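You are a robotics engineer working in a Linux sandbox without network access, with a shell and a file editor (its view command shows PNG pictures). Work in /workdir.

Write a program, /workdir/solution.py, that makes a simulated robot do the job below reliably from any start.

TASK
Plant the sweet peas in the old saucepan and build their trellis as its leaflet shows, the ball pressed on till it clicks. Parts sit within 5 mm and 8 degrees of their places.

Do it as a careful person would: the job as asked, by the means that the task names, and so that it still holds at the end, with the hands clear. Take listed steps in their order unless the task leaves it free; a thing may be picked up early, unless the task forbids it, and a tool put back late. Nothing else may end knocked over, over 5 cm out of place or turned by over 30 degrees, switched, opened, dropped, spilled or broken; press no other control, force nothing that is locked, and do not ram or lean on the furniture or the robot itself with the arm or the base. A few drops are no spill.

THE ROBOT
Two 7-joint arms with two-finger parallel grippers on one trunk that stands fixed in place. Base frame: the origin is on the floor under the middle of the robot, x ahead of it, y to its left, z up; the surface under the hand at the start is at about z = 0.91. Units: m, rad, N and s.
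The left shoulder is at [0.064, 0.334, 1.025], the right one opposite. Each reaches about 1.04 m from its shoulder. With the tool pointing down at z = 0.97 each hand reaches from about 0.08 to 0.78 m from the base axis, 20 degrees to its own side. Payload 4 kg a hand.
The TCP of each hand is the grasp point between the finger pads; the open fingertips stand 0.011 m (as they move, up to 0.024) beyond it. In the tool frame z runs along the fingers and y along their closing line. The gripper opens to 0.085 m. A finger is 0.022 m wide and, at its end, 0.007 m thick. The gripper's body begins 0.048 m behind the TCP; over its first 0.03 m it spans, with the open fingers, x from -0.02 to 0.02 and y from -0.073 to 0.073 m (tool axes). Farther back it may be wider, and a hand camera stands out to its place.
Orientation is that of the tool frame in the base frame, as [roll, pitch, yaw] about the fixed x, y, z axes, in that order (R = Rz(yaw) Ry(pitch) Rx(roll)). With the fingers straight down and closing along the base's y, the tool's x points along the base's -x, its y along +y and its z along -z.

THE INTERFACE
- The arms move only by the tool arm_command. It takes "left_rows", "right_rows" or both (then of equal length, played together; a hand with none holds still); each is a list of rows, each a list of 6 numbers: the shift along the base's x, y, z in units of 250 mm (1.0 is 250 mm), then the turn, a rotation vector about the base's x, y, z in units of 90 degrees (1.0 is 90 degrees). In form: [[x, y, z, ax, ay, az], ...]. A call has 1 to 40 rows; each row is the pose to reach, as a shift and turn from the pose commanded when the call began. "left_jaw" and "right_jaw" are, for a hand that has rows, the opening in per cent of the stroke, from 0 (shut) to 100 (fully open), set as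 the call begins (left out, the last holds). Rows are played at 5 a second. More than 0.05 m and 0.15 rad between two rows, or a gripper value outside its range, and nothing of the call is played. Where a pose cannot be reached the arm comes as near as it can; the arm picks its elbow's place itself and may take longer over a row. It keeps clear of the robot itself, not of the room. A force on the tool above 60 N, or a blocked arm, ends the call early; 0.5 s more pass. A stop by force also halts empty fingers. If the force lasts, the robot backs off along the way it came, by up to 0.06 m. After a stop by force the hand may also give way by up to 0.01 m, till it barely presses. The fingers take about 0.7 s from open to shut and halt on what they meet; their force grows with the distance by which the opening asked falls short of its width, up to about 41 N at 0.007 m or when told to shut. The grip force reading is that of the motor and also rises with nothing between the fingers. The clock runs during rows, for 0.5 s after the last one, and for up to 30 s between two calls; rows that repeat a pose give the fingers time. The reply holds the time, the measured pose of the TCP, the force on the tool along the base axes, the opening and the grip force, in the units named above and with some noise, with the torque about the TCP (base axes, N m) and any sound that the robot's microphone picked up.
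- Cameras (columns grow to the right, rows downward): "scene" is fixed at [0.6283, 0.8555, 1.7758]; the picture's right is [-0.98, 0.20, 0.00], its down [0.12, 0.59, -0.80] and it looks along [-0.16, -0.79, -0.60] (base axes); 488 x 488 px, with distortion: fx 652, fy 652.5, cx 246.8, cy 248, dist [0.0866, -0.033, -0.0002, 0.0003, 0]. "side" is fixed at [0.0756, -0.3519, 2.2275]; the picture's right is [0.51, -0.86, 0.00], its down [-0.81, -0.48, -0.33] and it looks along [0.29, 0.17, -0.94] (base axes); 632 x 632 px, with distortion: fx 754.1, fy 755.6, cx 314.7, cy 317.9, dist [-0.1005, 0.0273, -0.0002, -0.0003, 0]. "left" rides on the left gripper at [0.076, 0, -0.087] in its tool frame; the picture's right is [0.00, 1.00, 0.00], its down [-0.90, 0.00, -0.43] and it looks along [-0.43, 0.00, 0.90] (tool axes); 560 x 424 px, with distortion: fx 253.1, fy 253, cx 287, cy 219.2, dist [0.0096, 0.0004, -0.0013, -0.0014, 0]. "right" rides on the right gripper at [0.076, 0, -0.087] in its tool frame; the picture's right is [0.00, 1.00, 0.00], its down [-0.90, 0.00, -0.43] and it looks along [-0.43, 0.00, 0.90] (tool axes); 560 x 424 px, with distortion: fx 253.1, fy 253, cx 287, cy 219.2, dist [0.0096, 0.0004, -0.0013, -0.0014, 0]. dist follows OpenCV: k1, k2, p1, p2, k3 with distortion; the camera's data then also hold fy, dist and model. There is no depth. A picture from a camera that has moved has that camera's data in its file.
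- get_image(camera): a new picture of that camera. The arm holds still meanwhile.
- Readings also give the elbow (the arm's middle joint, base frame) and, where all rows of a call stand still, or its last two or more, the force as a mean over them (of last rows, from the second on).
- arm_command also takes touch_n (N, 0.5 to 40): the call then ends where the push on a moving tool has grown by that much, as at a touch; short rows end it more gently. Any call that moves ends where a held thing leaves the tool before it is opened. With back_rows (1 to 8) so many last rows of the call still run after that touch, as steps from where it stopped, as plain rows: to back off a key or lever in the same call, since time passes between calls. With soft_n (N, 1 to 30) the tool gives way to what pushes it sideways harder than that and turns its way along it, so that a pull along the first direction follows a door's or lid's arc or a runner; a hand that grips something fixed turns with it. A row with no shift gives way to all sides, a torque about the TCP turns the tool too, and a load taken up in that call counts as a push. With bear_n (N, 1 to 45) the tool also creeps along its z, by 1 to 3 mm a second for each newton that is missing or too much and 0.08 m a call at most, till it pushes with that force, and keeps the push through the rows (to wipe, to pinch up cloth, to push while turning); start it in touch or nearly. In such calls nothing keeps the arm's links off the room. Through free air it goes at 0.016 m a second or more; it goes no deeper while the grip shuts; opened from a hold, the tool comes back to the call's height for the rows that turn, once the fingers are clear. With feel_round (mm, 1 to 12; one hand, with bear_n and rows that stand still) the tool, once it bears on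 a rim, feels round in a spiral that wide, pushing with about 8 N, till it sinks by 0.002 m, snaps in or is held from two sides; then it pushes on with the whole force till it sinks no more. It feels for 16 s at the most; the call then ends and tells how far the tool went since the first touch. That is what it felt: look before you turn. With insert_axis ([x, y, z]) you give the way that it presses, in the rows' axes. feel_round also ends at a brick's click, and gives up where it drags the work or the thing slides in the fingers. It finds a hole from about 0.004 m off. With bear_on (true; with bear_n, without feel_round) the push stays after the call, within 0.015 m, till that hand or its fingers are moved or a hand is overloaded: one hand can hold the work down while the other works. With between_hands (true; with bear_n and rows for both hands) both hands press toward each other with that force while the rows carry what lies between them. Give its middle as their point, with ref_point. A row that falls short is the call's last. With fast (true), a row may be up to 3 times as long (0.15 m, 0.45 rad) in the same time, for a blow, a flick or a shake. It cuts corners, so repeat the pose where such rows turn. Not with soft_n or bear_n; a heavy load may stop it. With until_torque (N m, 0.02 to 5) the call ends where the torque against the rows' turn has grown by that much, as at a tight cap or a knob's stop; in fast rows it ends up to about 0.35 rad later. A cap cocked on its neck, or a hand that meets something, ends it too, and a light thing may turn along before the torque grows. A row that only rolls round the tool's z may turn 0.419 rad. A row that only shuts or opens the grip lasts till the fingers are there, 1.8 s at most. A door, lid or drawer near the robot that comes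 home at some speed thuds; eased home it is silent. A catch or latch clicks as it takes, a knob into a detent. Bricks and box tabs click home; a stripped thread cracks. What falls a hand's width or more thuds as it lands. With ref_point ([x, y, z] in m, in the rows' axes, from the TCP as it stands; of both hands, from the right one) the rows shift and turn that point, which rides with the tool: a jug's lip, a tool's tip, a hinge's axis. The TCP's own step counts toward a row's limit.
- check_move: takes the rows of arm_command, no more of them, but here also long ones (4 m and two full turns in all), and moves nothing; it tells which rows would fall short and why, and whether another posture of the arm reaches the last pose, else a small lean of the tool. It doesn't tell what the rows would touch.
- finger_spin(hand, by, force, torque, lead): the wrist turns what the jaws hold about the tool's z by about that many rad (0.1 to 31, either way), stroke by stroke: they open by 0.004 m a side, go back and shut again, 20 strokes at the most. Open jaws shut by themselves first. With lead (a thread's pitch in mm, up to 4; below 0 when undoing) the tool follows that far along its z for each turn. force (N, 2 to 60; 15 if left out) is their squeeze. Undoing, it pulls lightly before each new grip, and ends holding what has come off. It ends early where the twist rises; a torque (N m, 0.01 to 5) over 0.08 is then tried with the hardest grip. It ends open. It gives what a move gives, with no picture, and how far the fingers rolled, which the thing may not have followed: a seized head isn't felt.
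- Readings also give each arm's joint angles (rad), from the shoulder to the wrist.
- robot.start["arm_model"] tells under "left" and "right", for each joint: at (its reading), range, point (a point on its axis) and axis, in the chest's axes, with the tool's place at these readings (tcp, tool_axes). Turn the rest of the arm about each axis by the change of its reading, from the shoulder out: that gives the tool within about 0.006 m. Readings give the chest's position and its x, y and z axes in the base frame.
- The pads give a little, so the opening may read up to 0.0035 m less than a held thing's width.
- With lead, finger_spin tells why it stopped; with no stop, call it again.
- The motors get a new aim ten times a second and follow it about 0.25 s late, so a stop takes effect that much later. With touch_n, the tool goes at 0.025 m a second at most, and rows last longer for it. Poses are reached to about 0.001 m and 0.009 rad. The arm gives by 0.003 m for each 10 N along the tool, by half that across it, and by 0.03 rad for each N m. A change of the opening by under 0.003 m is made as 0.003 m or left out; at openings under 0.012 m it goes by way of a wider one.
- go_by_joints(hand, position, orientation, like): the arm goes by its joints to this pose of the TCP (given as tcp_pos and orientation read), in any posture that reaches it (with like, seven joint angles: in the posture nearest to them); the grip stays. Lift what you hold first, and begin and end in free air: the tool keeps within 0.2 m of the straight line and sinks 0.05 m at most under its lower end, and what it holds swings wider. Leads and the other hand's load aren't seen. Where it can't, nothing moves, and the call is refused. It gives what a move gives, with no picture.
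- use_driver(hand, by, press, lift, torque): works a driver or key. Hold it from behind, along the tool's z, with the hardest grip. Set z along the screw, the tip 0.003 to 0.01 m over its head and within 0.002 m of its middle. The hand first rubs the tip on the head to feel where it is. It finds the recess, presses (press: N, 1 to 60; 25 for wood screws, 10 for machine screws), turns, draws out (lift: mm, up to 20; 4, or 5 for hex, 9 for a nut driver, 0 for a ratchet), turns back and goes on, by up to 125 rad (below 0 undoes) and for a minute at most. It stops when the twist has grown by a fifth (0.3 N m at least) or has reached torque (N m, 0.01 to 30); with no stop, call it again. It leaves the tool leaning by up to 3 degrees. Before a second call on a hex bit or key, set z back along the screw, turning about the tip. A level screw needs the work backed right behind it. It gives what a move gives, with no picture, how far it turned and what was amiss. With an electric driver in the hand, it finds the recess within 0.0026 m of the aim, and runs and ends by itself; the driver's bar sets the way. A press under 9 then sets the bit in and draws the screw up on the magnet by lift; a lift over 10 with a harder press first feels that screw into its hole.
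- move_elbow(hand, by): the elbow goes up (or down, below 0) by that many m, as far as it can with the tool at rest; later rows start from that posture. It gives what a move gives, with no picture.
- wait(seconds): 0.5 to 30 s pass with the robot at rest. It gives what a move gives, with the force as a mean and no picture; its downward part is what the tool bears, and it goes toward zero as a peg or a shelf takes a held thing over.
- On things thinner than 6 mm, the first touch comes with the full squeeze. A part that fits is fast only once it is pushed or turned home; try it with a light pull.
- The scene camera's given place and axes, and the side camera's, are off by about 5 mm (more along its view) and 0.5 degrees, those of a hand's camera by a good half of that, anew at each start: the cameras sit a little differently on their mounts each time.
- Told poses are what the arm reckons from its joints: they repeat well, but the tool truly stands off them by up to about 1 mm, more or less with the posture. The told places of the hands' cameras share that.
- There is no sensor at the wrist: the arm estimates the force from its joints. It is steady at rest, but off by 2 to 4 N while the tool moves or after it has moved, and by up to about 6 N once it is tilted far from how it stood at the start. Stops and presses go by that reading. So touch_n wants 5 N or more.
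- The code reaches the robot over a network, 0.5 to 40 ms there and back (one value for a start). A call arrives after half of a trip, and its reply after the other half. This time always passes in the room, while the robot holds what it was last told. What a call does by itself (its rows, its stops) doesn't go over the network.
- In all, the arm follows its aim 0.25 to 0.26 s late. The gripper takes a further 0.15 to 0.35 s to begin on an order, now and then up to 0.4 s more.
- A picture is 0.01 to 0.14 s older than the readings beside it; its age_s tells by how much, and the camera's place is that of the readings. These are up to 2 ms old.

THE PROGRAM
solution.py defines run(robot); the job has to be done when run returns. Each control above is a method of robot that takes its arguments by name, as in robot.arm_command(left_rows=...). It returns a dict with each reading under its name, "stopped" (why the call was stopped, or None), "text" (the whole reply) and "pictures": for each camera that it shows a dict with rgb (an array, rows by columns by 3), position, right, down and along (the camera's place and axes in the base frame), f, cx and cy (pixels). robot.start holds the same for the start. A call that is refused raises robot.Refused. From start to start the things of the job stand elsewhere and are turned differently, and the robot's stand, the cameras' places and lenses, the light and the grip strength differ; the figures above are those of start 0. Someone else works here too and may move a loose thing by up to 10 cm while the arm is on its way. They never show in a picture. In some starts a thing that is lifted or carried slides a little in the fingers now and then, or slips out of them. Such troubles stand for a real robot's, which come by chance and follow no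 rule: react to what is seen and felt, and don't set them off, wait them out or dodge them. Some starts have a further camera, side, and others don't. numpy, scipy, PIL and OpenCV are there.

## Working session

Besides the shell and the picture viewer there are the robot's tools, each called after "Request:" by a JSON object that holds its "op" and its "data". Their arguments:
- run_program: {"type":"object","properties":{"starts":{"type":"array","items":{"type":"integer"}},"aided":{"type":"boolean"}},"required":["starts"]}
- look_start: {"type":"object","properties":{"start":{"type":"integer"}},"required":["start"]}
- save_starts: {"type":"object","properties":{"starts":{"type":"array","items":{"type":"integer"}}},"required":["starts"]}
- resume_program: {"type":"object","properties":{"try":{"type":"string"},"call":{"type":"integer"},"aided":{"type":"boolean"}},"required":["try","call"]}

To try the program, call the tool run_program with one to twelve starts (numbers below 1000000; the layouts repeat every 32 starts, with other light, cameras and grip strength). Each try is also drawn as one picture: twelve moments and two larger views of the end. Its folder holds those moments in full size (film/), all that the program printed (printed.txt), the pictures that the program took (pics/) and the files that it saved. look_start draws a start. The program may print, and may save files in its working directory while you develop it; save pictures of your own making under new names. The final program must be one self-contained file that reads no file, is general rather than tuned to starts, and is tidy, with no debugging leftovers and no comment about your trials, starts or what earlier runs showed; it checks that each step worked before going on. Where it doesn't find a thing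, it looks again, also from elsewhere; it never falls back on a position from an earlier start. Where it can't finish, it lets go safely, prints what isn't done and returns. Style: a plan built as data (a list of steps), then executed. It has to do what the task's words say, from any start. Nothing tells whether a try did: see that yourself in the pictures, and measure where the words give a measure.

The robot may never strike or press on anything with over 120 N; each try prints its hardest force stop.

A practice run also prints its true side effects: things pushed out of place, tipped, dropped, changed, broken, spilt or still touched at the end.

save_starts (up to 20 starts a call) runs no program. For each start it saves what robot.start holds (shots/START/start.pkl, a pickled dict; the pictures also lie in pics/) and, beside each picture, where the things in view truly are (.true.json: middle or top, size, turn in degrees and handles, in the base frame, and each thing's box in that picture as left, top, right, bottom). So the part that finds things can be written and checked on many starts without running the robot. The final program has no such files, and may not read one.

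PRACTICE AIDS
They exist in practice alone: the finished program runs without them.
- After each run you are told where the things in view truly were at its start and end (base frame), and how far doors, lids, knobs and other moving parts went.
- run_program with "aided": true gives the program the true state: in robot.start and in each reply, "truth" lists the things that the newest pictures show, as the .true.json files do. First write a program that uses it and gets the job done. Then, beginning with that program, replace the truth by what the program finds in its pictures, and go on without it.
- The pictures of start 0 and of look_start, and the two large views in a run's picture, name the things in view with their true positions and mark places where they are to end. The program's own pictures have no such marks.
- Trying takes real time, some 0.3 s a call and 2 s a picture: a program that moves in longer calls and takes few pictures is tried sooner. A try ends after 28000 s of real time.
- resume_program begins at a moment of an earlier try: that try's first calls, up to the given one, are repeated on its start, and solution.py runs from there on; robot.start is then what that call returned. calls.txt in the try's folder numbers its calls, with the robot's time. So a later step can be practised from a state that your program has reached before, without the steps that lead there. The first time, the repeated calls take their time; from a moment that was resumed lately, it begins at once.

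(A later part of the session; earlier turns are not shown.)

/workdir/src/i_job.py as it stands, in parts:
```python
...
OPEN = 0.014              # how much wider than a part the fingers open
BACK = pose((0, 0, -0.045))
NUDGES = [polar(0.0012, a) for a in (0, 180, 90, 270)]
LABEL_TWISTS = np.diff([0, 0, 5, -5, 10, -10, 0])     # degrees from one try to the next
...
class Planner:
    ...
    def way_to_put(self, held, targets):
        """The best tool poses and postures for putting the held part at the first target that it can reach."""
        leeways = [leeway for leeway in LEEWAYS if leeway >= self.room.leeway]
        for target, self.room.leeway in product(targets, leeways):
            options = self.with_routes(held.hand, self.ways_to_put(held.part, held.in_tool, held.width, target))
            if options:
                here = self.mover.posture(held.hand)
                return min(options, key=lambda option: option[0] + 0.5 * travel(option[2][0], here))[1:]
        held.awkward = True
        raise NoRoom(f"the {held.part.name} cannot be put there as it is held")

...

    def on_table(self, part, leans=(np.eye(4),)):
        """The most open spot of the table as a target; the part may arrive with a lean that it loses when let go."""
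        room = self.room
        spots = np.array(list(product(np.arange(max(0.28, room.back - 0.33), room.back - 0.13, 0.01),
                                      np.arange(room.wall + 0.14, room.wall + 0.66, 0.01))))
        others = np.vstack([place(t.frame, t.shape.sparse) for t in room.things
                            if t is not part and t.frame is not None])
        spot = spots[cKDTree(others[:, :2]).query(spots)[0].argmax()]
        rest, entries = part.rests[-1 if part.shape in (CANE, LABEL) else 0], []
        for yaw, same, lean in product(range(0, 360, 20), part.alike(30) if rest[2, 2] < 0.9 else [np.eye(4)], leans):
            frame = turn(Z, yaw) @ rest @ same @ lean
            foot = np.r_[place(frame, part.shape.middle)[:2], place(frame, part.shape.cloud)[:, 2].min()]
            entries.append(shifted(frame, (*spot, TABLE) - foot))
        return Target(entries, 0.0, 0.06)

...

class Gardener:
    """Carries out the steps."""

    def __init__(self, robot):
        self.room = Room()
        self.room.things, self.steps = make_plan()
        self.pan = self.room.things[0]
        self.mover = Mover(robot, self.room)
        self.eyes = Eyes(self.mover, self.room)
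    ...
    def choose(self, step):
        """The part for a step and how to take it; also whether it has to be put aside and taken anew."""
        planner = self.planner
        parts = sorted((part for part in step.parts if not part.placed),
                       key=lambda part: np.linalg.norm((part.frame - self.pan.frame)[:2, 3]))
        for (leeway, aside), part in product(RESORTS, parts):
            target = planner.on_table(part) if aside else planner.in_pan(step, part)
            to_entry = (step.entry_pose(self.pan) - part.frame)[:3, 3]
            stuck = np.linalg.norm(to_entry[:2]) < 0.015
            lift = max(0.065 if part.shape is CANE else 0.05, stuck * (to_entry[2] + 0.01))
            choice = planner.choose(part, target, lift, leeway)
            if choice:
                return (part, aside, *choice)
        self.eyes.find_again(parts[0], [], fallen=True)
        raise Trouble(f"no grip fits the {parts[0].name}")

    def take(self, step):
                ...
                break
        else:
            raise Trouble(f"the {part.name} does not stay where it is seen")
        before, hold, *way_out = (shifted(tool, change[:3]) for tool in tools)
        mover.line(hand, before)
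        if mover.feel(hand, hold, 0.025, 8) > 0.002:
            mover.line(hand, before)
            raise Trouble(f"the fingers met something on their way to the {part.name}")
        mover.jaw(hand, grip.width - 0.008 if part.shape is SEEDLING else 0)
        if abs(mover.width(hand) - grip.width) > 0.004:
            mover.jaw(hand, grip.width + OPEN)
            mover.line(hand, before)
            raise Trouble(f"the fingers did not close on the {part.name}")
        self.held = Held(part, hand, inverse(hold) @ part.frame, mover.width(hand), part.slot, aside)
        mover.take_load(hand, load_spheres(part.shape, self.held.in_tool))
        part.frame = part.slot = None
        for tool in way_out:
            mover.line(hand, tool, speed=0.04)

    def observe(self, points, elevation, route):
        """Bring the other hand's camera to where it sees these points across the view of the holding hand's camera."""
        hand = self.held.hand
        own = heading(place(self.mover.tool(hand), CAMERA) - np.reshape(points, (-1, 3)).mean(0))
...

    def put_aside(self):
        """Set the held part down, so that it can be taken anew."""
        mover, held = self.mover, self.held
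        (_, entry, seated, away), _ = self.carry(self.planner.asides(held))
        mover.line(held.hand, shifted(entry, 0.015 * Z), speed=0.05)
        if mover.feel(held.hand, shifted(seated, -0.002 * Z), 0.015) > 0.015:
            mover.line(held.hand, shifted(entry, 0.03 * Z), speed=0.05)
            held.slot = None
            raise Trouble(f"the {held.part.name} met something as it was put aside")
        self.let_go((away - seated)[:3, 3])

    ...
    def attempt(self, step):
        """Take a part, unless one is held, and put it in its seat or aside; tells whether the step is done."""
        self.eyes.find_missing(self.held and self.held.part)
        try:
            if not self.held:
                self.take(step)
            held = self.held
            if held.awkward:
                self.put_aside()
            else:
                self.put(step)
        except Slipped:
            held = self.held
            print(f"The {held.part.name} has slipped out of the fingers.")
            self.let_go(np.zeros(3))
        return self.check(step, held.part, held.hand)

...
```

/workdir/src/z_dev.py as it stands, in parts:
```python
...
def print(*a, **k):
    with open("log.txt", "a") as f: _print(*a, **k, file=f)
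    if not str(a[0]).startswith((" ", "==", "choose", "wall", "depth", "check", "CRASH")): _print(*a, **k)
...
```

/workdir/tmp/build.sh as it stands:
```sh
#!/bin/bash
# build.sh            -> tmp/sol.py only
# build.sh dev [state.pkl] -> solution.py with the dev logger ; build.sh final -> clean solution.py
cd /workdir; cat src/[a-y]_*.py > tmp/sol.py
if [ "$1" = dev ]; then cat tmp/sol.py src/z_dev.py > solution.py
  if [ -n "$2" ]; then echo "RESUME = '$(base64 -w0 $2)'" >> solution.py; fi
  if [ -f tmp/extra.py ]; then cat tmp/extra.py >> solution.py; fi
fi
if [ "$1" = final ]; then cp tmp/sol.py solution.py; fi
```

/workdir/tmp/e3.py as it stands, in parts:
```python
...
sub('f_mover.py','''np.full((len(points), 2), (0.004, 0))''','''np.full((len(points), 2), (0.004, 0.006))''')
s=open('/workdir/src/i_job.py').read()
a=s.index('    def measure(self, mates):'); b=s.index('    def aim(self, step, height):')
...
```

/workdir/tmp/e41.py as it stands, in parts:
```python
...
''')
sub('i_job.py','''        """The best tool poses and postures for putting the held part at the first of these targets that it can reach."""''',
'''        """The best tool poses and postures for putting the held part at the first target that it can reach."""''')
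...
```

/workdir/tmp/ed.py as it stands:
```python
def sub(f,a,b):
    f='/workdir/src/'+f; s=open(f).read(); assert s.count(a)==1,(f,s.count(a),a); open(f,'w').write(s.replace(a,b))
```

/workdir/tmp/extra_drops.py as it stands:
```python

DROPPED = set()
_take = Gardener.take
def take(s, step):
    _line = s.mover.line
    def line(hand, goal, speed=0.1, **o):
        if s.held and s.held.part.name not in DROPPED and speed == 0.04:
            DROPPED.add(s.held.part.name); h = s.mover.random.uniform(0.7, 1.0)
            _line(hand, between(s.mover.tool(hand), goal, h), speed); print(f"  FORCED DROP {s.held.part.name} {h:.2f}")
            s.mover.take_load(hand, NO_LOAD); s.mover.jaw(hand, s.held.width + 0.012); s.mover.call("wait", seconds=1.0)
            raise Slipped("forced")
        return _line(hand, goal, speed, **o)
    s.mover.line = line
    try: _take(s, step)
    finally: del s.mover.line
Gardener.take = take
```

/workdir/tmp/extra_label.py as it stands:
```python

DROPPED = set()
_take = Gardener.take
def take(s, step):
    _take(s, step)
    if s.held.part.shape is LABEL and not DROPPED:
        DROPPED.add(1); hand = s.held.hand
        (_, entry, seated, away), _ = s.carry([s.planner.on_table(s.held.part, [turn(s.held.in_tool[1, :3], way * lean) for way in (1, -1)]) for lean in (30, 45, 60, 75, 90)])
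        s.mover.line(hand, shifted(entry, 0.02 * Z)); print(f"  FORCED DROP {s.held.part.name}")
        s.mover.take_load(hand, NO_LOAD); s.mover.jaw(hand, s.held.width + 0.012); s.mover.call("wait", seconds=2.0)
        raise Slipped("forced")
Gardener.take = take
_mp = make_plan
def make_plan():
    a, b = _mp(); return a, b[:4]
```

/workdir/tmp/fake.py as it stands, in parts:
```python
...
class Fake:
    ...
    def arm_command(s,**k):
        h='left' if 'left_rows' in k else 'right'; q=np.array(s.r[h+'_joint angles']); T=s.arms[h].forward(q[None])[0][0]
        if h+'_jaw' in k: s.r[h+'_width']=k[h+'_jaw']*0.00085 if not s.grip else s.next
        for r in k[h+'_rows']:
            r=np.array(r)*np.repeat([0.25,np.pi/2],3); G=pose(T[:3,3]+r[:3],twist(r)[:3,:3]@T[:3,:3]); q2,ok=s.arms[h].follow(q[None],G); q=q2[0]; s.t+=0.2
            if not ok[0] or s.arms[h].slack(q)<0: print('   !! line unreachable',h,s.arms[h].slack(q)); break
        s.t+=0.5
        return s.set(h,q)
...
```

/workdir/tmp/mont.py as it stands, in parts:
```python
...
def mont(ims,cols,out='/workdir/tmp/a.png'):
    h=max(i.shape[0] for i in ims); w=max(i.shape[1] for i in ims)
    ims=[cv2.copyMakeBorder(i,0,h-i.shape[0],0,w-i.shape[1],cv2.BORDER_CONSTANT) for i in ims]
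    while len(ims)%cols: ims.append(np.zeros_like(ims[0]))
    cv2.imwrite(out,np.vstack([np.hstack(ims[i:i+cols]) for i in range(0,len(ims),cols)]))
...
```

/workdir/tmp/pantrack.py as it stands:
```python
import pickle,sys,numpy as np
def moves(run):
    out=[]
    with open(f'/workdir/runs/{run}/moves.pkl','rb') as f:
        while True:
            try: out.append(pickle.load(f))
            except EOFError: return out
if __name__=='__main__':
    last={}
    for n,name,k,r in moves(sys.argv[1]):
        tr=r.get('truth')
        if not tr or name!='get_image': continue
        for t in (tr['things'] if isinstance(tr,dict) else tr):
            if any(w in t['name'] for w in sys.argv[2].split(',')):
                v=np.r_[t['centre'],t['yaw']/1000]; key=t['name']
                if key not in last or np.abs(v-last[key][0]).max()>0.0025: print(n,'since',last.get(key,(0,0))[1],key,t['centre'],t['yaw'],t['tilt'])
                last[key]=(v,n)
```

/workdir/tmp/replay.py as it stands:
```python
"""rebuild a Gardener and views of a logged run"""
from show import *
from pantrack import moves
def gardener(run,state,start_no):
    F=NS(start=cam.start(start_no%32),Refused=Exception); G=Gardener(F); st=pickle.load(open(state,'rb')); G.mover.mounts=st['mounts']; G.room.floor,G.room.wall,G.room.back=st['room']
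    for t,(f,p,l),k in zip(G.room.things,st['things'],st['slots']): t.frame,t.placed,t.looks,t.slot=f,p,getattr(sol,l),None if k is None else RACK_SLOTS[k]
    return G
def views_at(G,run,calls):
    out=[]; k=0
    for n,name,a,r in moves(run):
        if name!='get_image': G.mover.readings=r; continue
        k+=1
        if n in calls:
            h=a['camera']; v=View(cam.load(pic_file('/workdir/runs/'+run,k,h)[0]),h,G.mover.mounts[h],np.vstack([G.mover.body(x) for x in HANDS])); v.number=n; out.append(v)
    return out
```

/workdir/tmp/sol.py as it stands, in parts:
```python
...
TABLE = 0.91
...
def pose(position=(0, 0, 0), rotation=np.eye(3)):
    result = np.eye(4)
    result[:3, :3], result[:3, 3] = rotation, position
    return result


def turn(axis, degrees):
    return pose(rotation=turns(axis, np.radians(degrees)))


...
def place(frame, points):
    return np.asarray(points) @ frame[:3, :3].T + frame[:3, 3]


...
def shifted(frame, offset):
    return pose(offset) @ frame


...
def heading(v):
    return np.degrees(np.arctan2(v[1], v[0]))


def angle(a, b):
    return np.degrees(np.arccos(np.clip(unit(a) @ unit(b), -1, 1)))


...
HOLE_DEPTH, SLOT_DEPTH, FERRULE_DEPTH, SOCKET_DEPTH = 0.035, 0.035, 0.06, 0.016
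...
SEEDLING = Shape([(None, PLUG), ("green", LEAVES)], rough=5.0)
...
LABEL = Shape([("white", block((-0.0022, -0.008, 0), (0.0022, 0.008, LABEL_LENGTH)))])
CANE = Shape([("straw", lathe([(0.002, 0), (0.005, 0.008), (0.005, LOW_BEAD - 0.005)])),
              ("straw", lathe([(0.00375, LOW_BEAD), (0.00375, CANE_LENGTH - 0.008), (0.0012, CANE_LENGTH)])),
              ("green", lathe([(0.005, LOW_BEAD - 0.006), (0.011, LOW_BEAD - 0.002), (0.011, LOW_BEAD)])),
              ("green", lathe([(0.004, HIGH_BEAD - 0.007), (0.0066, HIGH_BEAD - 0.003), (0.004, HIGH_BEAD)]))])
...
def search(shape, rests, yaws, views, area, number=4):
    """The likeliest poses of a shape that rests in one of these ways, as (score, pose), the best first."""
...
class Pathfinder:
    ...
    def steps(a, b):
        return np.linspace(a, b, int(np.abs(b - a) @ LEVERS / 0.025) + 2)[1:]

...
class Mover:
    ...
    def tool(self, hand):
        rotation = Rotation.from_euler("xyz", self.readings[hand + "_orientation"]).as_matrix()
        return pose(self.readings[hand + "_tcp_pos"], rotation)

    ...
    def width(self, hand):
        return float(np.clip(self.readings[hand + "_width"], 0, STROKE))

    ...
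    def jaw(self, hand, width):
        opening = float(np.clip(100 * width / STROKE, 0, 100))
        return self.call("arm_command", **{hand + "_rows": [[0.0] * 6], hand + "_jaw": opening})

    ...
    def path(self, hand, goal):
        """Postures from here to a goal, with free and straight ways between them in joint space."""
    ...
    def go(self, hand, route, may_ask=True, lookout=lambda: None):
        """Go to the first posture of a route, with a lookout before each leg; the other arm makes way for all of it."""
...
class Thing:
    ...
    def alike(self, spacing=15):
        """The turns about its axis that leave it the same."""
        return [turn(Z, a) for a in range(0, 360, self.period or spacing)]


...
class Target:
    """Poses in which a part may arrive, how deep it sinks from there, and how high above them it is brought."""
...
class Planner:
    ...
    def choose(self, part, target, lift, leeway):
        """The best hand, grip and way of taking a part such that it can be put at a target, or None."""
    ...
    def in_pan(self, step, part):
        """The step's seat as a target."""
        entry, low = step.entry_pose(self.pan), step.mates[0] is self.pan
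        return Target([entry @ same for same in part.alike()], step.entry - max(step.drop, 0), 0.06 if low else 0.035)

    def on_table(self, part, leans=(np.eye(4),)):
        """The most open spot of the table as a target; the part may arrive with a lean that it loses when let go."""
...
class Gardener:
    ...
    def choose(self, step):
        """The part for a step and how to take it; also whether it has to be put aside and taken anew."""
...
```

Request:
{"op": "resume_program", "data": {"try": "037_start233", "call": 173, "aided": true}}

```text
start 233: the program ran to its end; ended at 253 s after 6 calls; force stops 0; side effects: st label is still touched; picture: runs/038_start233/film.png
truly, at the start (base frame, m): old red saucepan middle [0.552, -0.028, 0.962], turned -93.0 degrees; white trellis hoop middle [0.4, -0.377, 0.918], turned 38.0 degrees; sweet pea seedling middle [0.342, -0.021, 0.951], turned -107.0 degrees; blue trellis hoop middle [0.603, 0.167, 0.918], turned -90.0 degrees; sweet pea seedling middle [0.373, -0.201, 0.951], turned 26.0 degrees; beaded cane middle [0.582, -0.371, 1.06], turned -82.0 degrees; sweet pea label middle [0.588, -0.42, 0.962], turned -82.0 degrees; sweet pea seedling middle [0.359, -0.115, 0.951], turned 103.0 degrees; beaded cane middle [0.575, -0.321, 1.06], turned -82.0 degrees; beaded cane middle [0.568, -0.272, 1.06], turned -82.0 degrees; green trellis dome middle [0.401, 0.137, 0.948], turned -86.0 degrees; yellow ball finial middle [0.441, -0.236, 0.925], turned 34.0 degrees; cane rack middle [0.578, -0.346, 0.93], turned -82.0 degrees
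truly, at the end (base frame, m): old red saucepan middle [0.552, -0.028, 0.962], turned -93.0 degrees; white trellis hoop middle [0.4, -0.377, 0.918], turned 38.0 degrees; sweet pea seedling middle [0.509, -0.092, 0.991], turned -127.0 degrees; blue trellis hoop middle [0.603, 0.167, 0.918], turned -90.0 degrees; sweet pea seedling middle [0.566, -0.128, 0.991], turned 26.0 degrees; beaded cane middle [0.595, -0.375, 1.06], turned -91.0 degrees; sweet pea label middle [0.59, -0.424, 0.997], turned -92.0 degrees; sweet pea seedling middle [0.57, -0.058, 0.991], turned 99.0 degrees; beaded cane middle [0.597, -0.326, 1.06], turned -91.0 degrees; beaded cane middle [0.598, -0.276, 1.06], turned -90.0 degrees; green trellis dome middle [0.401, 0.137, 0.948], turned -86.0 degrees; yellow ball finial middle [0.441, -0.236, 0.925], turned 34.0 degrees; cane rack middle [0.596, -0.351, 0.93], turned -91.0 degrees; trellis leaflet middle [0.816, -0.06, 1.043], turned -90.0 degrees
t: 249.8
left_tcp_pos: [0.3795, -0.0919, 1.074]
left_orientation: [-3.141, -0.789, 0.002]
left_wrist_force: [2.2, 2.5, 1.2]
left_mean force: [2.31, 2.5, 1.41]
left_ft_torque: [-0.5, 0.06, -0.4]
left_width: 0.085
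left_grip_force: 0.1
left_joint angles: [1.087, 0.382, -0.351, 1.62, 0.991, 1.222, -1.805]
left_elbow: [0.137, 0.196, 1.4158]
right_tcp_pos: [0.5712, -0.4204, 1.0601]
right_orientation: [-3.136, 0.972, 3.1]
right_wrist_force: [-1.2, -1.0, -4.3]
right_mean force: [-0.56, -0.94, -3.8]
right_ft_torque: [-0.13, 0.01, 0.29]
right_width: 0.0164
right_grip_force: 28.7
right_joint angles: [-0.
t: 251.3
left_tcp_pos: [0.3794, -0.0918, 1.0741]
left_orientation: [-3.141, -0.789, 0.002]
left_wrist_force: [2.4, 2.4, 1.6]
left_ft_torque: [-0.49, 0.13, -0.38]
left_width: 0.085
left_grip_force: 0.1
left_joint angles: [1.087, 0.382, -0.351, 1.62, 0.991, 1.222, -1.805]
left_elbow: [0.137, 0.196, 1.4158]
right_tcp_pos: [0.5705, -0.4201, 1.0453]
right_orientation: [3.13, 0.976, 3.086]
right_wrist_force: [-0.6, 1.4, 0.3]
right_ft_torque: [0.06, -0.21, -0.17]
right_width: 0.016
right_grip_force: 28
```

```bash
cd /workdir/tmp; ls ../runs/038_start233/pics | tail; python - <<'E'
import cv2,glob,mont
fs=[f for f in sorted(glob.glob('/workdir/runs/038_start233/pics/*.png'))][-3:]
print(fs); mont.mont([cv2.imread(f) for f in fs],3)
E
```

```text
204_right.json
204_right.png
205_scene.json
205_scene.png
209_right.json
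209_right.png
['/workdir/runs/038_start233/pics/204_right.png', '/workdir/runs/038_start233/pics/205_scene.png', '/workdir/runs/038_start233/pics/209_right.png']
```

View /workdir/tmp/a.png

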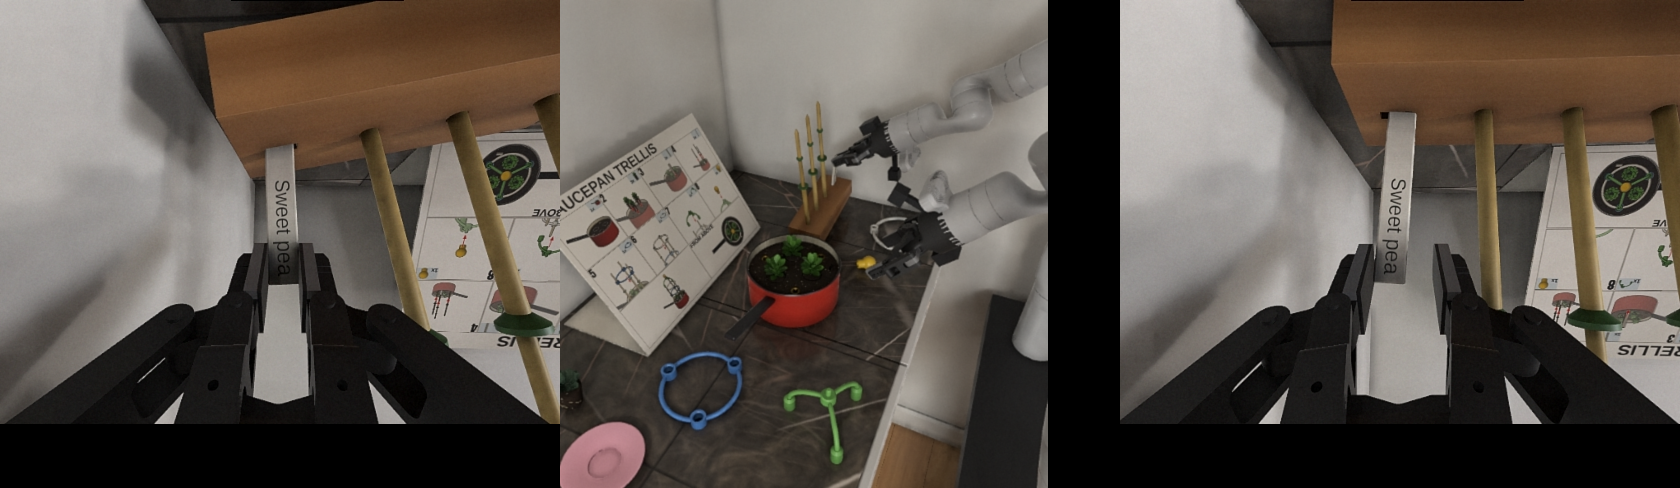

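```bash
cd /workdir; cat > solution.py <<'E'
import numpy as np
def run(robot):
    def show(tag,r): print(tag, r["right_width"], r["right_grip_force"], r["right_wrist_force"], r["right_ft_torque"])
    show("pinch",robot.arm_command(right_rows=[[0]*6],right_jaw=100*0.0145/0.085))
    show("wait",robot.wait(seconds=4.0))
    show("lift",robot.arm_command(right_rows=[[0,0,0.2*k/7,0,0,0] for k in range(1,8)]))
    show("shut",robot.arm_command(right_rows=[[0]*6],right_jaw=0))
    show("wait",robot.wait(seconds=10.0))
E
```

```text
(no output)
```

Request:
{"op": "resume_program", "data": {"try": "037_start233", "call": 171}}

```text
start 233: the program ran to its end; ended at 265 s after 5 calls; force stops 0; side effects: st label is still touched; picture: runs/039_start233/film.png
truly, at the start (base frame, m): old red saucepan middle [0.552, -0.028, 0.962], turned -93.0 degrees; white trellis hoop middle [0.4, -0.377, 0.918], turned 38.0 degrees; sweet pea seedling middle [0.342, -0.021, 0.951], turned -107.0 degrees; blue trellis hoop middle [0.603, 0.167, 0.918], turned -90.0 degrees; sweet pea seedling middle [0.373, -0.201, 0.951], turned 26.0 degrees; beaded cane middle [0.582, -0.371, 1.06], turned -82.0 degrees; sweet pea label middle [0.588, -0.42, 0.962], turned -82.0 degrees; sweet pea seedling middle [0.359, -0.115, 0.951], turned 103.0 degrees; beaded cane middle [0.575, -0.321, 1.06], turned -82.0 degrees; beaded cane middle [0.568, -0.272, 1.06], turned -82.0 degrees; green trellis dome middle [0.401, 0.137, 0.948], turned -86.0 degrees; yellow ball finial middle [0.441, -0.236, 0.925], turned 34.0 degrees; cane rack middle [0.578, -0.346, 0.93], turned -82.0 degrees
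truly, at the end (base frame, m): old red saucepan middle [0.552, -0.028, 0.962], turned -93.0 degrees; white trellis hoop middle [0.4, -0.377, 0.918], turned 38.0 degrees; sweet pea seedling middle [0.509, -0.092, 0.991], turned -127.0 degrees; blue trellis hoop middle [0.603, 0.167, 0.918], turned -90.0 degrees; sweet pea seedling middle [0.566, -0.128, 0.991], turned 26.0 degrees; beaded cane middle [0.582, -0.373, 1.06], turned -82.0 degrees; sweet pea label middle [0.589, -0.421, 1.013], turned -89.0 degrees; sweet pea seedling middle [0.57, -0.058, 0.991], turned 99.0 degrees; beaded cane middle [0.575, -0.323, 1.06], turned -82.0 degrees; beaded cane middle [0.568, -0.273, 1.06], turned -82.0 degrees; green trellis dome middle [0.401, 0.137, 0.948], turned -86.0 degrees; yellow ball finial middle [0.441, -0.236, 0.925], turned 34.0 degrees; cane rack middle [0.578, -0.348, 0.93], turned -82.0 degrees; trellis leaflet middle [0.816, -0.06, 1.043], turned -90.0 degrees
pinch 0.0164 16.1 [-0.9, 0.1, 1.5] [0.15, -0.25, 0.12]
wait 0.0164 16.2 [-1.0, 0.3, 1.6] [0.15, -0.25, 0.11]
lift 0.0164 16.7 [-0.9, 0.4, 0.6] [0.04, -0.2, -0.09]
shut 0.0164 28.8 [-0.8, 0.3, -0.4] [0.04, -0.37, -0.07]
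wait 0.016 28.7 [-0.8, 0.3, -0.4] [0.05, -0.38, -0.07]
```

```bash
cd /workdir/tmp; cat > t43.py <<'E'
import glob,re,os,numpy as np
for d in sorted(glob.glob('/workdir/runs/03[0346]*_start*')):
    run=os.path.basename(d)
    if not os.path.exists(d+'/log.txt'): continue
    L=open(d+'/log.txt').read().split('\n'); az=None
    for l in L:
        m=re.match(r'choose (\S+).* (left|right) .*tilt (\S+) az (\S+) above (\S+) at \[(.*)\]',l)
        if m: az=m.groups(); ys=[]; ws=[]; nt=0; continue
        if not az or az[0]!='label': continue
        m=re.search(r'grip #.*label.* yaw (\S+) \(mine (\S+)\)',l)
        if m: ys.append(round((float(m[1])-float(m[2])+90)%180-90))
        m=re.search(r' r arm (jaw=0|touch=6).* w(\S+) g',l)
        if m: ws.append(round(float(m[2])*1000,1)); nt+='TOUCH' in l
        if l.startswith('== label'):
            if az[3]!='0': print(run,'tilt',az[2],'az',az[3],'yawerr',ys,'w',ws[:2],ws[-1:],'touch',nt)
            az=None
E
python t43.py | cut -c1-170
```

```text
030_start34 tilt 44 az -5 yawerr [0, 0, 0, -1] w [16.3, 16.3] [16.3] touch 0
030_start40 tilt 50 az -5 yawerr [-1, -1, -1, -1, -1] w [16.4, 16.4] [16.4] touch 2
030_start41 tilt 50 az -10 yawerr [0, 0, 0] w [16.3, 16.3] [16.3] touch 1
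030_start65 tilt 50 az -20 yawerr [0, 1, 1] w [16.8, 16.8] [16.8] touch 2
030_start67 tilt 56 az -20 yawerr [1, 1, 1] w [16.8, 16.8] [16.8] touch 2
030_start70 tilt 50 az -5 yawerr [-4, -4, -5, -9, -9, -9, 0, 1, 1] w [16.0, 16.0] [16.0] touch 5
033_start110 tilt 38 az -10 yawerr [] w [16.5] [16.5] touch 0
033_start110 tilt 38 az -10 yawerr [0, 1, 0] w [16.5, 16.5] [16.5] touch 2
033_start96 tilt 50 az -25 yawerr [] w [16.4] [16.4] touch 0
033_start96 tilt 50 az -25 yawerr [0, 0, 0, 0, 0, 1] w [16.4, 16.4] [16.4] touch 0
033_start98 tilt 44 az -10 yawerr [] w [16.4] [16.4] touch 0
034_start128 tilt 50 az -25 yawerr [1, 1, 2] w [16.3, 16.3] [16.8] touch 1
034_start129 tilt 50 az -20 yawerr [0, 1, 1, 1] w [16.6, 16.6] [16.6] touch 2
034_start130 tilt 44 az -10 yawerr [0, 0, 0, -1] w [16.4, 16.4] [16.4] touch 2
034_start134 tilt 44 az -5 yawerr [-3, -3, -4, -4, -4] w [16.1, 16.1] [16.1] touch 3
034_start136 tilt 44 az -5 yawerr [0, 0, -1] w [16.4, 16.4] [16.4] touch 1
034_start99 tilt 56 az -20 yawerr [0, 0, 0, 0] w [16.7, 16.7] [16.7] touch 2
036_start192 tilt 50 az -25 yawerr [1, 2, 2] w [16.5, 16.5] [16.5] touch 0
036_start193 tilt 50 az -20 yawerr [0, 1, 1] w [16.8, 16.8] [16.8] touch 1
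036_start195 tilt 56 az -20 yawerr [] w [16.7] [16.7] touch 0
036_start200 tilt 44 az -5 yawerr [-1, -1, 0, 0] w [16.3, 16.3] [16.3] touch 0
036_start201 tilt 50 az -10 yawerr [-1, -1, -1] w [16.6, 16.6] [16.6] touch 0
036_start205 tilt 38 az -5 yawerr [-1, 0, -1] w [16.4, 16.4] [16.4] touch 1
036_start206 tilt 38 az -10 yawerr [0, 0, -1] w [16.5, 16.5] [16.5] touch 3
```

```bash
cd /workdir/tmp; cat t26.py; cat ed.py; grep -a "^choose\|FORCED\|== label\|^Step\|^Giving" ../runs/037_start227/log.txt | cut -c1-150 | tail -32; ls ../runs/037_start227/state* ../runs/037_start229/state*
```

```text
from replay import *
run,no='036_start195',195
states=sorted(glob.glob(f'/workdir/runs/{run}/state_*.pkl'),key=lambda f:int(f.split('_')[-1][:-4]))
last=load_fit(f'/workdir/runs/{run}/fit_212_confirm_65.pkl')
G=gardener(run,states[-1],no); G.mover.readings=[r for n,nm,a,r in moves(run) if nm!='get_image'][-1]
lab=G.room.things[5]; lab.frame=last['after'][0]; P=G.planner; R=G.room
print('ball',place(R.things[9].frame,BALL_NECK*Z))
for lee in (0,0.004):
  R.leeway=lee; ex=P.exits(lab,0.05)
  for g in lab.grips:
    if g.cost<5 or g.tool[2,0]>0.01: continue
    hold=lab.frame@g.tool; sp=carry(hold[None],hand_spheres(0.03)); gaps=R.gaps(sp)[0]; k=gaps.argmin()
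    who=[t.name for t in R.things if R.gap(sp,[x for x in R.things if x is not t])[0]<min(R.gap(sp,R.things)[0],0)-1e-9]
    if gaps.min()>-0.004: print(lee,round(g.cost,2),g.tool[:3,3].round(3),round(angle(g.tool[:3,2],-Z)),round(gaps.min(),4),who,'takes',len(list(P.ways_to_take(lab,g,ex))))
def sub(f,a,b):
    f='/workdir/src/'+f; s=open(f).read(); assert s.count(a)==1,(f,s.count(a),a); open(f,'w').write(s.replace(a,b))
choose seedling 1 right aside False leeway 0 w 0.038 tilt 0 az 0 above 0 at [ 0.3502 -0.1181  0.91  ]
choose seedling 3 right aside False leeway 0 w 0.038 tilt 0 az 0 above 0 at [ 0.3267 -0.2173  0.91  ]
choose seedling 2 right aside False leeway 0 w 0.038 tilt 0 az 0 above 0 at [ 0.3592 -0.2997  0.91  ]
choose label right aside False leeway 0 w 0.016 tilt 56 az -20 above 0 at [ 0.6094 -0.5172  0.915 ]
  FORCED DROP label
== label done at call 191 t 274 cpu 45
choose label right aside True leeway 0 w 0.016 tilt 75 az 0 above 0 at [ 0.4232 -0.053   0.9122]
== label done at call 217 t 321 cpu 54
choose label right aside True leeway 0 w 0.016 tilt 75 az 0 above 0 at [ 0.4158 -0.0533  0.9122]
== label done at call 240 t 360 cpu 61
choose label right aside True leeway 0 w 0.016 tilt 75 az 0 above 0 at [ 0.4244 -0.0462  0.9122]
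== label done at call 264 t 400 cpu 68
choose label right aside True leeway 0 w 0.016 tilt 75 az 0 above 0 at [ 0.4233 -0.0464  0.9122]
== label done at call 288 t 440 cpu 74
choose label right aside True leeway 0 w 0.016 tilt 75 az 0 above 0 at [ 0.4237 -0.0472  0.9122]
== label done at call 311 t 479 cpu 81
choose label right aside True leeway 0 w 0.016 tilt 75 az 0 above 0 at [ 0.4236 -0.0468  0.9122]
== label done at call 334 t 518 cpu 88
choose label right aside True leeway 0 w 0.016 tilt 75 az 0 above 0 at [ 0.4248 -0.0467  0.9122]
== label done at call 358 t 558 cpu 94
choose label right aside True leeway 0 w 0.016 tilt 75 az 0 above 0 at [ 0.4278 -0.0432  0.9122]
== label done at call 381 t 597 cpu 101
choose label right aside True leeway 0 w 0.016 tilt 75 az 0 above 0 at [ 0.4195 -0.0505  0.9122]
== label done at call 405 t 638 cpu 108
choose label right aside True leeway 0 w 0.016 tilt 75 az 0 above 0 at [ 0.4248 -0.0471  0.9122]
== label done at call 429 t 678 cpu 116
choose label right aside True leeway 0 w 0.016 tilt 75 az 0 above 0 at [ 0.4238 -0.0476  0.9122]
== label done at call 453 t 719 cpu 123
Giving up: step 'stand the label in its slot' keeps failing.
../runs/037_start227/state_125.pkl
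../runs/037_start227/state_154.pkl
../runs/037_start227/state_191.pkl
../runs/037_start227/state_217.pkl
../runs/037_start227/state_240.pkl
../runs/037_start227/state_264.pkl
../runs/037_start227/state_288.pkl
../runs/037_start227/state_311.pkl
../runs/037_start227/state_334.pkl
../runs/037_start227/state_358.pkl
../runs/037_start227/state_381.pkl
../runs/037_start227/state_405.pkl
../runs/037_start227/state_429.pkl
../runs/037_start227/state_453.pkl
../runs/037_start227/state_61.pkl
../runs/037_start227/state_92.pkl
../runs/037_start229/state_110.pkl
../runs/037_start229/state_141.pkl
../runs/037_start229/state_180.pkl
../runs/037_start229/state_204.pkl
../runs/037_start229/state_229.pkl
../runs/037_start229/state_252.pkl
../runs/037_start229/state_276.pkl
../runs/037_start229/state_300.pkl
../runs/037_start229/state_324.pkl
../runs/037_start229/state_347.pkl
../runs/037_start229/state_371.pkl
../runs/037_start229/state_394.pkl
../runs/037_start229/state_418.pkl
../runs/037_start229/state_442.pkl
../runs/037_start229/state_46.pkl
../runs/037_start229/state_81.pkl
```

```bash
cd /workdir/tmp; cat > t44.py <<'E'
from replay import *
import time
for run,no,st in (('037_start227',227,191),('037_start229',229,180)):
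    G=gardener(run,f'/workdir/runs/{run}/state_{st}.pkl',no); G.mover.readings=[r for n,nm,a,r in moves(run) if nm!='get_image' and n<=st][-1]
    lab=G.room.things[5]; P=G.planner; step=G.steps[3]
    print(run,'now top heading',round(heading(lab.frame[:3,2])),'face up',lab.frame[2,0].round(1),'pan',G.pan.frame[:2,3].round(2),round(heading(G.pan.frame[:3,0])))
    T=P.on_table(lab); print('spot',place(T.entries[0],lab.shape.middle).round(3))
    for e in T.entries:
        lab.frame=e; t=time.time(); out=[]
        for lee in (0,0.002):
            c=P.choose(lab,P.in_pan(step,lab),0.05,lee)
            out.append(c and (c[0],round(angle(c[1].tool[:3,2],-Z)),round(c[1].cost,1)))
            if c: break
        print(' ',round(heading(e[:3,2])),out,round(time.time()-t,1))
E
python t44.py
```

```text
037_start227 now top heading -149 face up -1.0 pan [ 0.5  -0.19] 0
spot [ 0.387 -0.077  0.912]
  0 [None, None] 1.8
  20 [None, None] 1.7
  40 [None, None] 1.6
  60 [None, None] 2.4
  80 [None, None] 2.4
  100 [None, ('right', 45, 7.7)] 2.8
  120 [('right', 45, 7.6)] 1.3
  140 [('right', 45, 7.6)] 1.2
  160 [None, None] 2.3
  180 [None, None] 2.4
  -160 [None, None] 2.3
  -140 [None, None] 2.1
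  -120 [None, None] 1.7
  -100 [None, None] 1.5
  -80 [None, None] 1.6
  -60 [None, None] 1.7
  -40 [None, None] 1.7
  -20 [None, None] 1.5
037_start229 now top heading -80 face up -1.0 pan [ 0.45 -0.09] 0
spot [ 0.337 -0.247  0.912]
  0 [None, None] 1.9
  20 [None, None] 1.8
  40 [None, None] 1.6
  60 [None, None] 1.6
  80 [None, None] 1.5
  100 [None, None] 1.8
  120 [('right', 45, 7.6)] 1.2
  140 [('right', 55, 7.1)] 1.1
  160 [('left', 45, 7.6)] 1.0
  180 [None, None] 1.8
  -160 [None, None] 1.7
  -140 [None, None] 1.5
  -120 [None, None] 1.6
  -100 [None, None] 1.7
  -80 [None, None] 1.7
  -60 [None, None] 1.8
  -40 [None, None] 1.7
  -20 [None, None] 1.6
```

```bash
cd /workdir/tmp; cat > e43.py <<'E'
from ed import sub
sub('i_job.py','''        for target, self.room.leeway in product(targets, leeways):
''','''        for target, self.room.leeway in ((target, leeway) for target in targets for leeway in leeways):
''')
s=open('/workdir/src/i_job.py').read()
a=s.index('    def on_table(self'); b=s.index('class Gardener')
new='''    def open_rests(self, part):
        """The ways in which a part can rest at the most open spot of the table."""
        room = self.room
        spots = np.array(list(product(np.arange(max(0.28, room.back - 0.33), room.back - 0.13, 0.01),
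                                      np.arange(room.wall + 0.14, room.wall + 0.66, 0.01))))
        others = np.vstack([place(t.frame, t.shape.sparse) for t in room.things
                            if t is not part and t.frame is not None])
        spot = spots[cKDTree(others[:, :2]).query(spots)[0].argmax()]
        rest = part.rests[-1 if part.shape in (CANE, LABEL) else 0]
        frames = [turn(Z, yaw) @ rest for yaw in range(0, 360 if rest[2, 2] < 0.9 else max(part.period, 1), 20)]
        return [shifted(frame, (*spot - place(frame, part.shape.middle)[:2], 0)) for frame in frames]

    @staticmethod
    def on_table(part, rests, leans=(np.eye(4),)):
        """These resting poses as a target; the part may arrive with a lean that it loses when let go."""
        entries = []
        for rest, same, lean in product(rests, part.alike(30), leans):
            frame = rest @ same @ lean
            foot = np.r_[place(frame, part.shape.middle)[:2], place(frame, part.shape.cloud)[:, 2].min()]
            entries.append(shifted(frame, (*place(rest, part.shape.middle)[:2], TABLE) - foot))
        return Target(entries, 0.0, 0.06)

    def is_handy(self, part, rest, step):
        """Whether a part that rests like this can be taken straight to the step's seat."""
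        stood, part.frame = part.frame, rest
        choice = self.choose(part, self.in_pan(step, part), LIFT, 0)
        part.frame = stood
        return choice is not None

    def asides(self, held, step):
        """Targets where the held part can wait (for a step, if one is given), the best first."""
        part, closing = held.part, held.in_tool[1, :3]
        if held.slot is not None:
            entry = self.rack.frame @ held.slot @ pose(SLOT_DEPTH * Z)
            yield Target([entry @ same for same in part.alike()], SLOT_DEPTH, 0.02)
        anyhow = self.open_rests(part)
        handy = [rest for rest in anyhow if step and self.is_handy(part, rest, step)]
        for lean, rests in product((0, 15, 30, 45, 60, 90), (handy, anyhow)):
            yield self.on_table(part, rests, [turn(closing, degrees) for degrees in {lean, -lean}])


'''
open('/workdir/src/i_job.py','w').write(s[:a]+new+s[b:])
sub('i_job.py','planner.on_table(part) if aside','planner.on_table(part, planner.open_rests(part)) if aside')
sub('i_job.py','lift = max(0.065 if part.shape is CANE else 0.05, stuck','lift = max(LIFT + 0.015 * (part.shape is CANE), stuck')
sub('i_job.py','BACK = pose((0, 0, -0.045))\n','LIFT = 0.05\nBACK = pose((0, 0, -0.045))\n')
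sub('i_job.py','def put_aside(self):','def put_aside(self, step=None):')
sub('i_job.py','self.planner.asides(held))','self.planner.asides(held, step))')
sub('i_job.py','                self.put_aside()\n','                self.put_aside(step)\n')
sub('i_job.py','''        mover.jaw(hand, grip.width - 0.008 if part.shape is SEEDLING else 0)
''','''        may_wedge = part.shape is LABEL and part.frame[2, 2] > 0.9       # a full squeeze twists it in its slot
        mover.jaw(hand, grip.width - 0.0015 if may_wedge else grip.width - 0.008 if part.shape is SEEDLING else 0)
''')
sub('i_job.py','''            mover.line(hand, tool, speed=0.04)

''','''            mover.line(hand, tool, speed=0.04)
        if may_wedge:
            mover.jaw(hand, 0)

''')
E
python e43.py; cd ..; sed -i 's/s.planner.on_table(s.held.part, \[/s.planner.on_table(s.held.part, s.planner.open_rests(s.held.part), [/' tmp/extra_label.py tmp/extra_drops.py; grep -n on_table tmp/extra_*.py | cut -c1-200; grep -c "aside True" runs/03[0346]*/log.txt | grep -v ":0"; grep -h "aside True" runs/03[046]*/log.txt | cut -c1-70 | sort | uniq -c; cat tmp/dry.sh; cat tmp/fake.py | head -50
```

```text
tmp/extra_label.py:8:        (_, entry, seated, away), _ = s.carry([s.planner.on_table(s.held.part, s.planner.open_rests(s.held.part), [turn(s.held.in_tool[1, :3], way * lean) for way in (1, -1)]) for
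runs/030_start43/log.txt:1
runs/033_start101/log.txt:14
runs/033_start98/log.txt:1
runs/034_start139/log.txt:1
      2 choose ball right aside True leeway 0 w 0.0395 tilt 90 az 0 above 0 at
#!/bin/bash
cd /workdir/tmp; export OMP_NUM_THREADS=1 OPENBLAS_NUM_THREADS=1
python -u fake.py 0 1 2 3 4 5 6 7 > f1.txt 2>&1 &
python -u fake.py 8 9 10 11 12 13 14 15 > f2.txt 2>&1 &
wait
"""kinematics-only dry run with truth as vision"""
import sys,time,traceback,warnings; warnings.simplefilter('ignore')
import sol
from dev import *
class Refused(Exception): pass
class Fake:
    Refused=Refused
    def __init__(s,n):
        s.start=cam.start(n); s.r=dict(s.start); s.arms={h:Arm(s.start,h) for h in HANDS}; s.t=0; s.n=0; s.grip=None
    def set(s,h,q):
        T=s.arms[h].forward(q[None])[0][0]; s.r[h+'_joint angles']=list(q); s.r[h+'_tcp_pos']=T[:3,3]; s.r[h+'_orientation']=Rotation.from_matrix(T[:3,:3]).as_euler('xyz'); s.r['stopped']=None; s.r['text']=''; s.n+=1
        return dict(s.r)
    def go_by_joints(s,hand,position,orientation,like):
        s.t+=0.7+3*np.abs(np.array(like)-s.r[hand+'_joint angles']).max(); return s.set(hand,np.array(like))
    def arm_command(s,**k):
        h='left' if 'left_rows' in k else 'right'; q=np.array(s.r[h+'_joint angles']); T=s.arms[h].forward(q[None])[0][0]
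        if h+'_jaw' in k: s.r[h+'_width']=k[h+'_jaw']*0.00085 if not s.grip else s.next
        for r in k[h+'_rows']:
            r=np.array(r)*np.repeat([0.25,np.pi/2],3); G=pose(T[:3,3]+r[:3],twist(r)[:3,:3]@T[:3,:3]); q2,ok=s.arms[h].follow(q[None],G); q=q2[0]; s.t+=0.2
            if not ok[0] or s.arms[h].slack(q)<0: print('   !! line unreachable',h,s.arms[h].slack(q)); break
        s.t+=0.5
        return s.set(h,q)
NAMES={'old red saucepan':'saucepan','cane rack':'rack','beaded cane':'cane','sweet pea label':'label','blue trellis hoop':'blue','white trellis hoop':'white','green trellis dome':'dome','yellow ball finial':'ball','sweet pea seedling':'seedling'}
def setup(n):
    F=Fake(n); G=Gardener(F); T=true_frames(truth(n)); G.room.measure(start_views(n)); G.room.wall=round(G.room.wall/0.05)*0.05+0.001
    fr={NAMES[k]:v for k,v in T.items() if k in NAMES}
    if 'ball' in fr:
        t=[t for t in truth(n) if 'ball' in t['name']][0]; fr['ball']=[pose(t['centre'])@turn(Z,t['yaw'])@turn(Y,90)@pose((0,0,-0.0197))]
    if 'rack' not in fr: fr['rack']=[pose(np.mean([f[:3,3] for f in fr['cane']+fr['label']],0)-0.005*Z,fr['label'][0][:3,:3])]
    def find(thing,*a,**k):
        if thing.frame is None:
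            l=fr.get(thing.name.split()[0])
            if l: thing.frame=l.pop()
            else: G.room.things.remove(thing); [st.parts.remove(thing) for st in G.steps if thing in st.parts]; print('  no truth for',thing.name)
        return True
    G.eyes.find=G.eyes.spot=find; G.eyes.confirm=lambda *a:True; G.eyes.heed=lambda *a:None
    class V: hand='left'; told=np.eye(4)
    G.mover.view=lambda h:V(); sol.fit=lambda *a,**k:{h:np.eye(4) for h in HANDS}; G.room.measure=lambda v:None
    def check(step,part,hand):
        if np.linalg.norm((part.frame-step.entry_pose(G.pan))[:2,3])>0.02: return False
        part.placed=True; part.frame=G.pan.frame@step.seat if step.parts[0].period!=120 else shifted(part.frame,((G.pan.frame@step.seat)[2,3]-part.frame[2,3])*Z); return True
    G.check=check; G.press=lambda st:setattr(G.mover,'snapped',True); G.measure=lambda *a,**k:(G.held.in_tool,True); G.glance=lambda:None; G.log=[]; ch=G.choose
    def choose(st):
        o=ch(st); tz=o[3].tool[:3,:3]; F.next=o[3].width; G.log.append(f'[{o[2]} aside {int(o[1])} lee {G.room.leeway} w {o[3].width} tilt {angle(tz[:,2],-Z):.0f} cost {o[3].cost:.1f}]'); return o
    G.choose=choose
    jaw=G.mover.jaw
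    def j(h,w):
        F.grip=abs(w-0.03)<1e-6 and F.next==0.038 or w<0.002; return jaw(h,w)
    G.mover.jaw=j
    return F,G
```

```bash
cd /workdir/tmp; cat > e44.py <<'E'
from ed import sub
sub('i_job.py','''        mover.jaw(hand, grip.width - 0.0015 if may_wedge else grip.width - 0.008 if part.shape is SEEDLING else 0)
        if abs(mover.width(hand) - grip.width) > 0.004:
''','''        asked = grip.width - (0.0015 if may_wedge else 0.008 if part.shape is SEEDLING else grip.width)
        mover.jaw(hand, asked)
        if abs(mover.width(hand) - grip.width) > 0.004 or mover.width(hand) < asked + 0.0006:
''')
E
python e44.py; sed -i 's/or w<0.002; return/or w<0.002 or abs(w-0.0145)<1e-6; return/' fake.py; cd ..; bash tmp/build.sh; cd tmp; export OMP_NUM_THREADS=1; (timeout 500 python fake.py 11 > f1.txt 2>&1 &) ; timeout 500 python fake.py 9 > f2.txt 2>&1; sleep 45; cut -c1-200 f1.txt f2.txt; cd ..; cp tmp/extra_label.py tmp/extra.py; bash tmp/build.sh dev
```

```text
== 9 wall -0.499 back 0.715
survey cpu 5.8 sim 77 calls 39
plant seedling 1               [right aside 0 lee 0 w 0.038 tilt 0 cost 0.0] cpu 2.6 sim 36 calls 22
plant seedling 2               [right aside 0 lee 0 w 0.038 tilt 0 cost 0.0] cpu 2.9 sim 33 calls 22
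plant seedling 3               [right aside 0 lee 0 w 0.038 tilt 0 cost 0.0] cpu 3.2 sim 33 calls 23
stand the label in its slot    [right aside 0 lee 0 w 0.016 tilt 50 cost 0.8] cpu 3.6 sim 67 calls 43
stand cane 1 in its ferrule    [right aside 0 lee 0 w 0.008 tilt 60 cost 0.2] cpu 2.2 sim 25 calls 17
stand cane 2 in its ferrule    [right aside 0 lee 0 w 0.008 tilt 60 cost 0.2] cpu 2.4 sim 30 calls 20
stand cane 3 in its ferrule    [right aside 0 lee 0 w 0.008 tilt 60 cost 0.2] cpu 2.2 sim 27 calls 20
slide on the blue hoop         [left aside 0 lee 0 w 0.0244 tilt 60 cost 0.5] cpu 3.1 sim 41 calls 25
slide on the white hoop        [right aside 0 lee 0 w 0.0186 tilt 50 cost 0.0] cpu 3.7 sim 41 calls 24
set the dome on the canes      [right aside 0 lee 0 w 0.007 tilt 45 cost 0.0] cpu 1.4 sim 36 calls 24
press on the ball              [right aside 0 lee 0 w 0.03 tilt 88 cost 0.9] cpu 4.2 sim 37 calls 24
```

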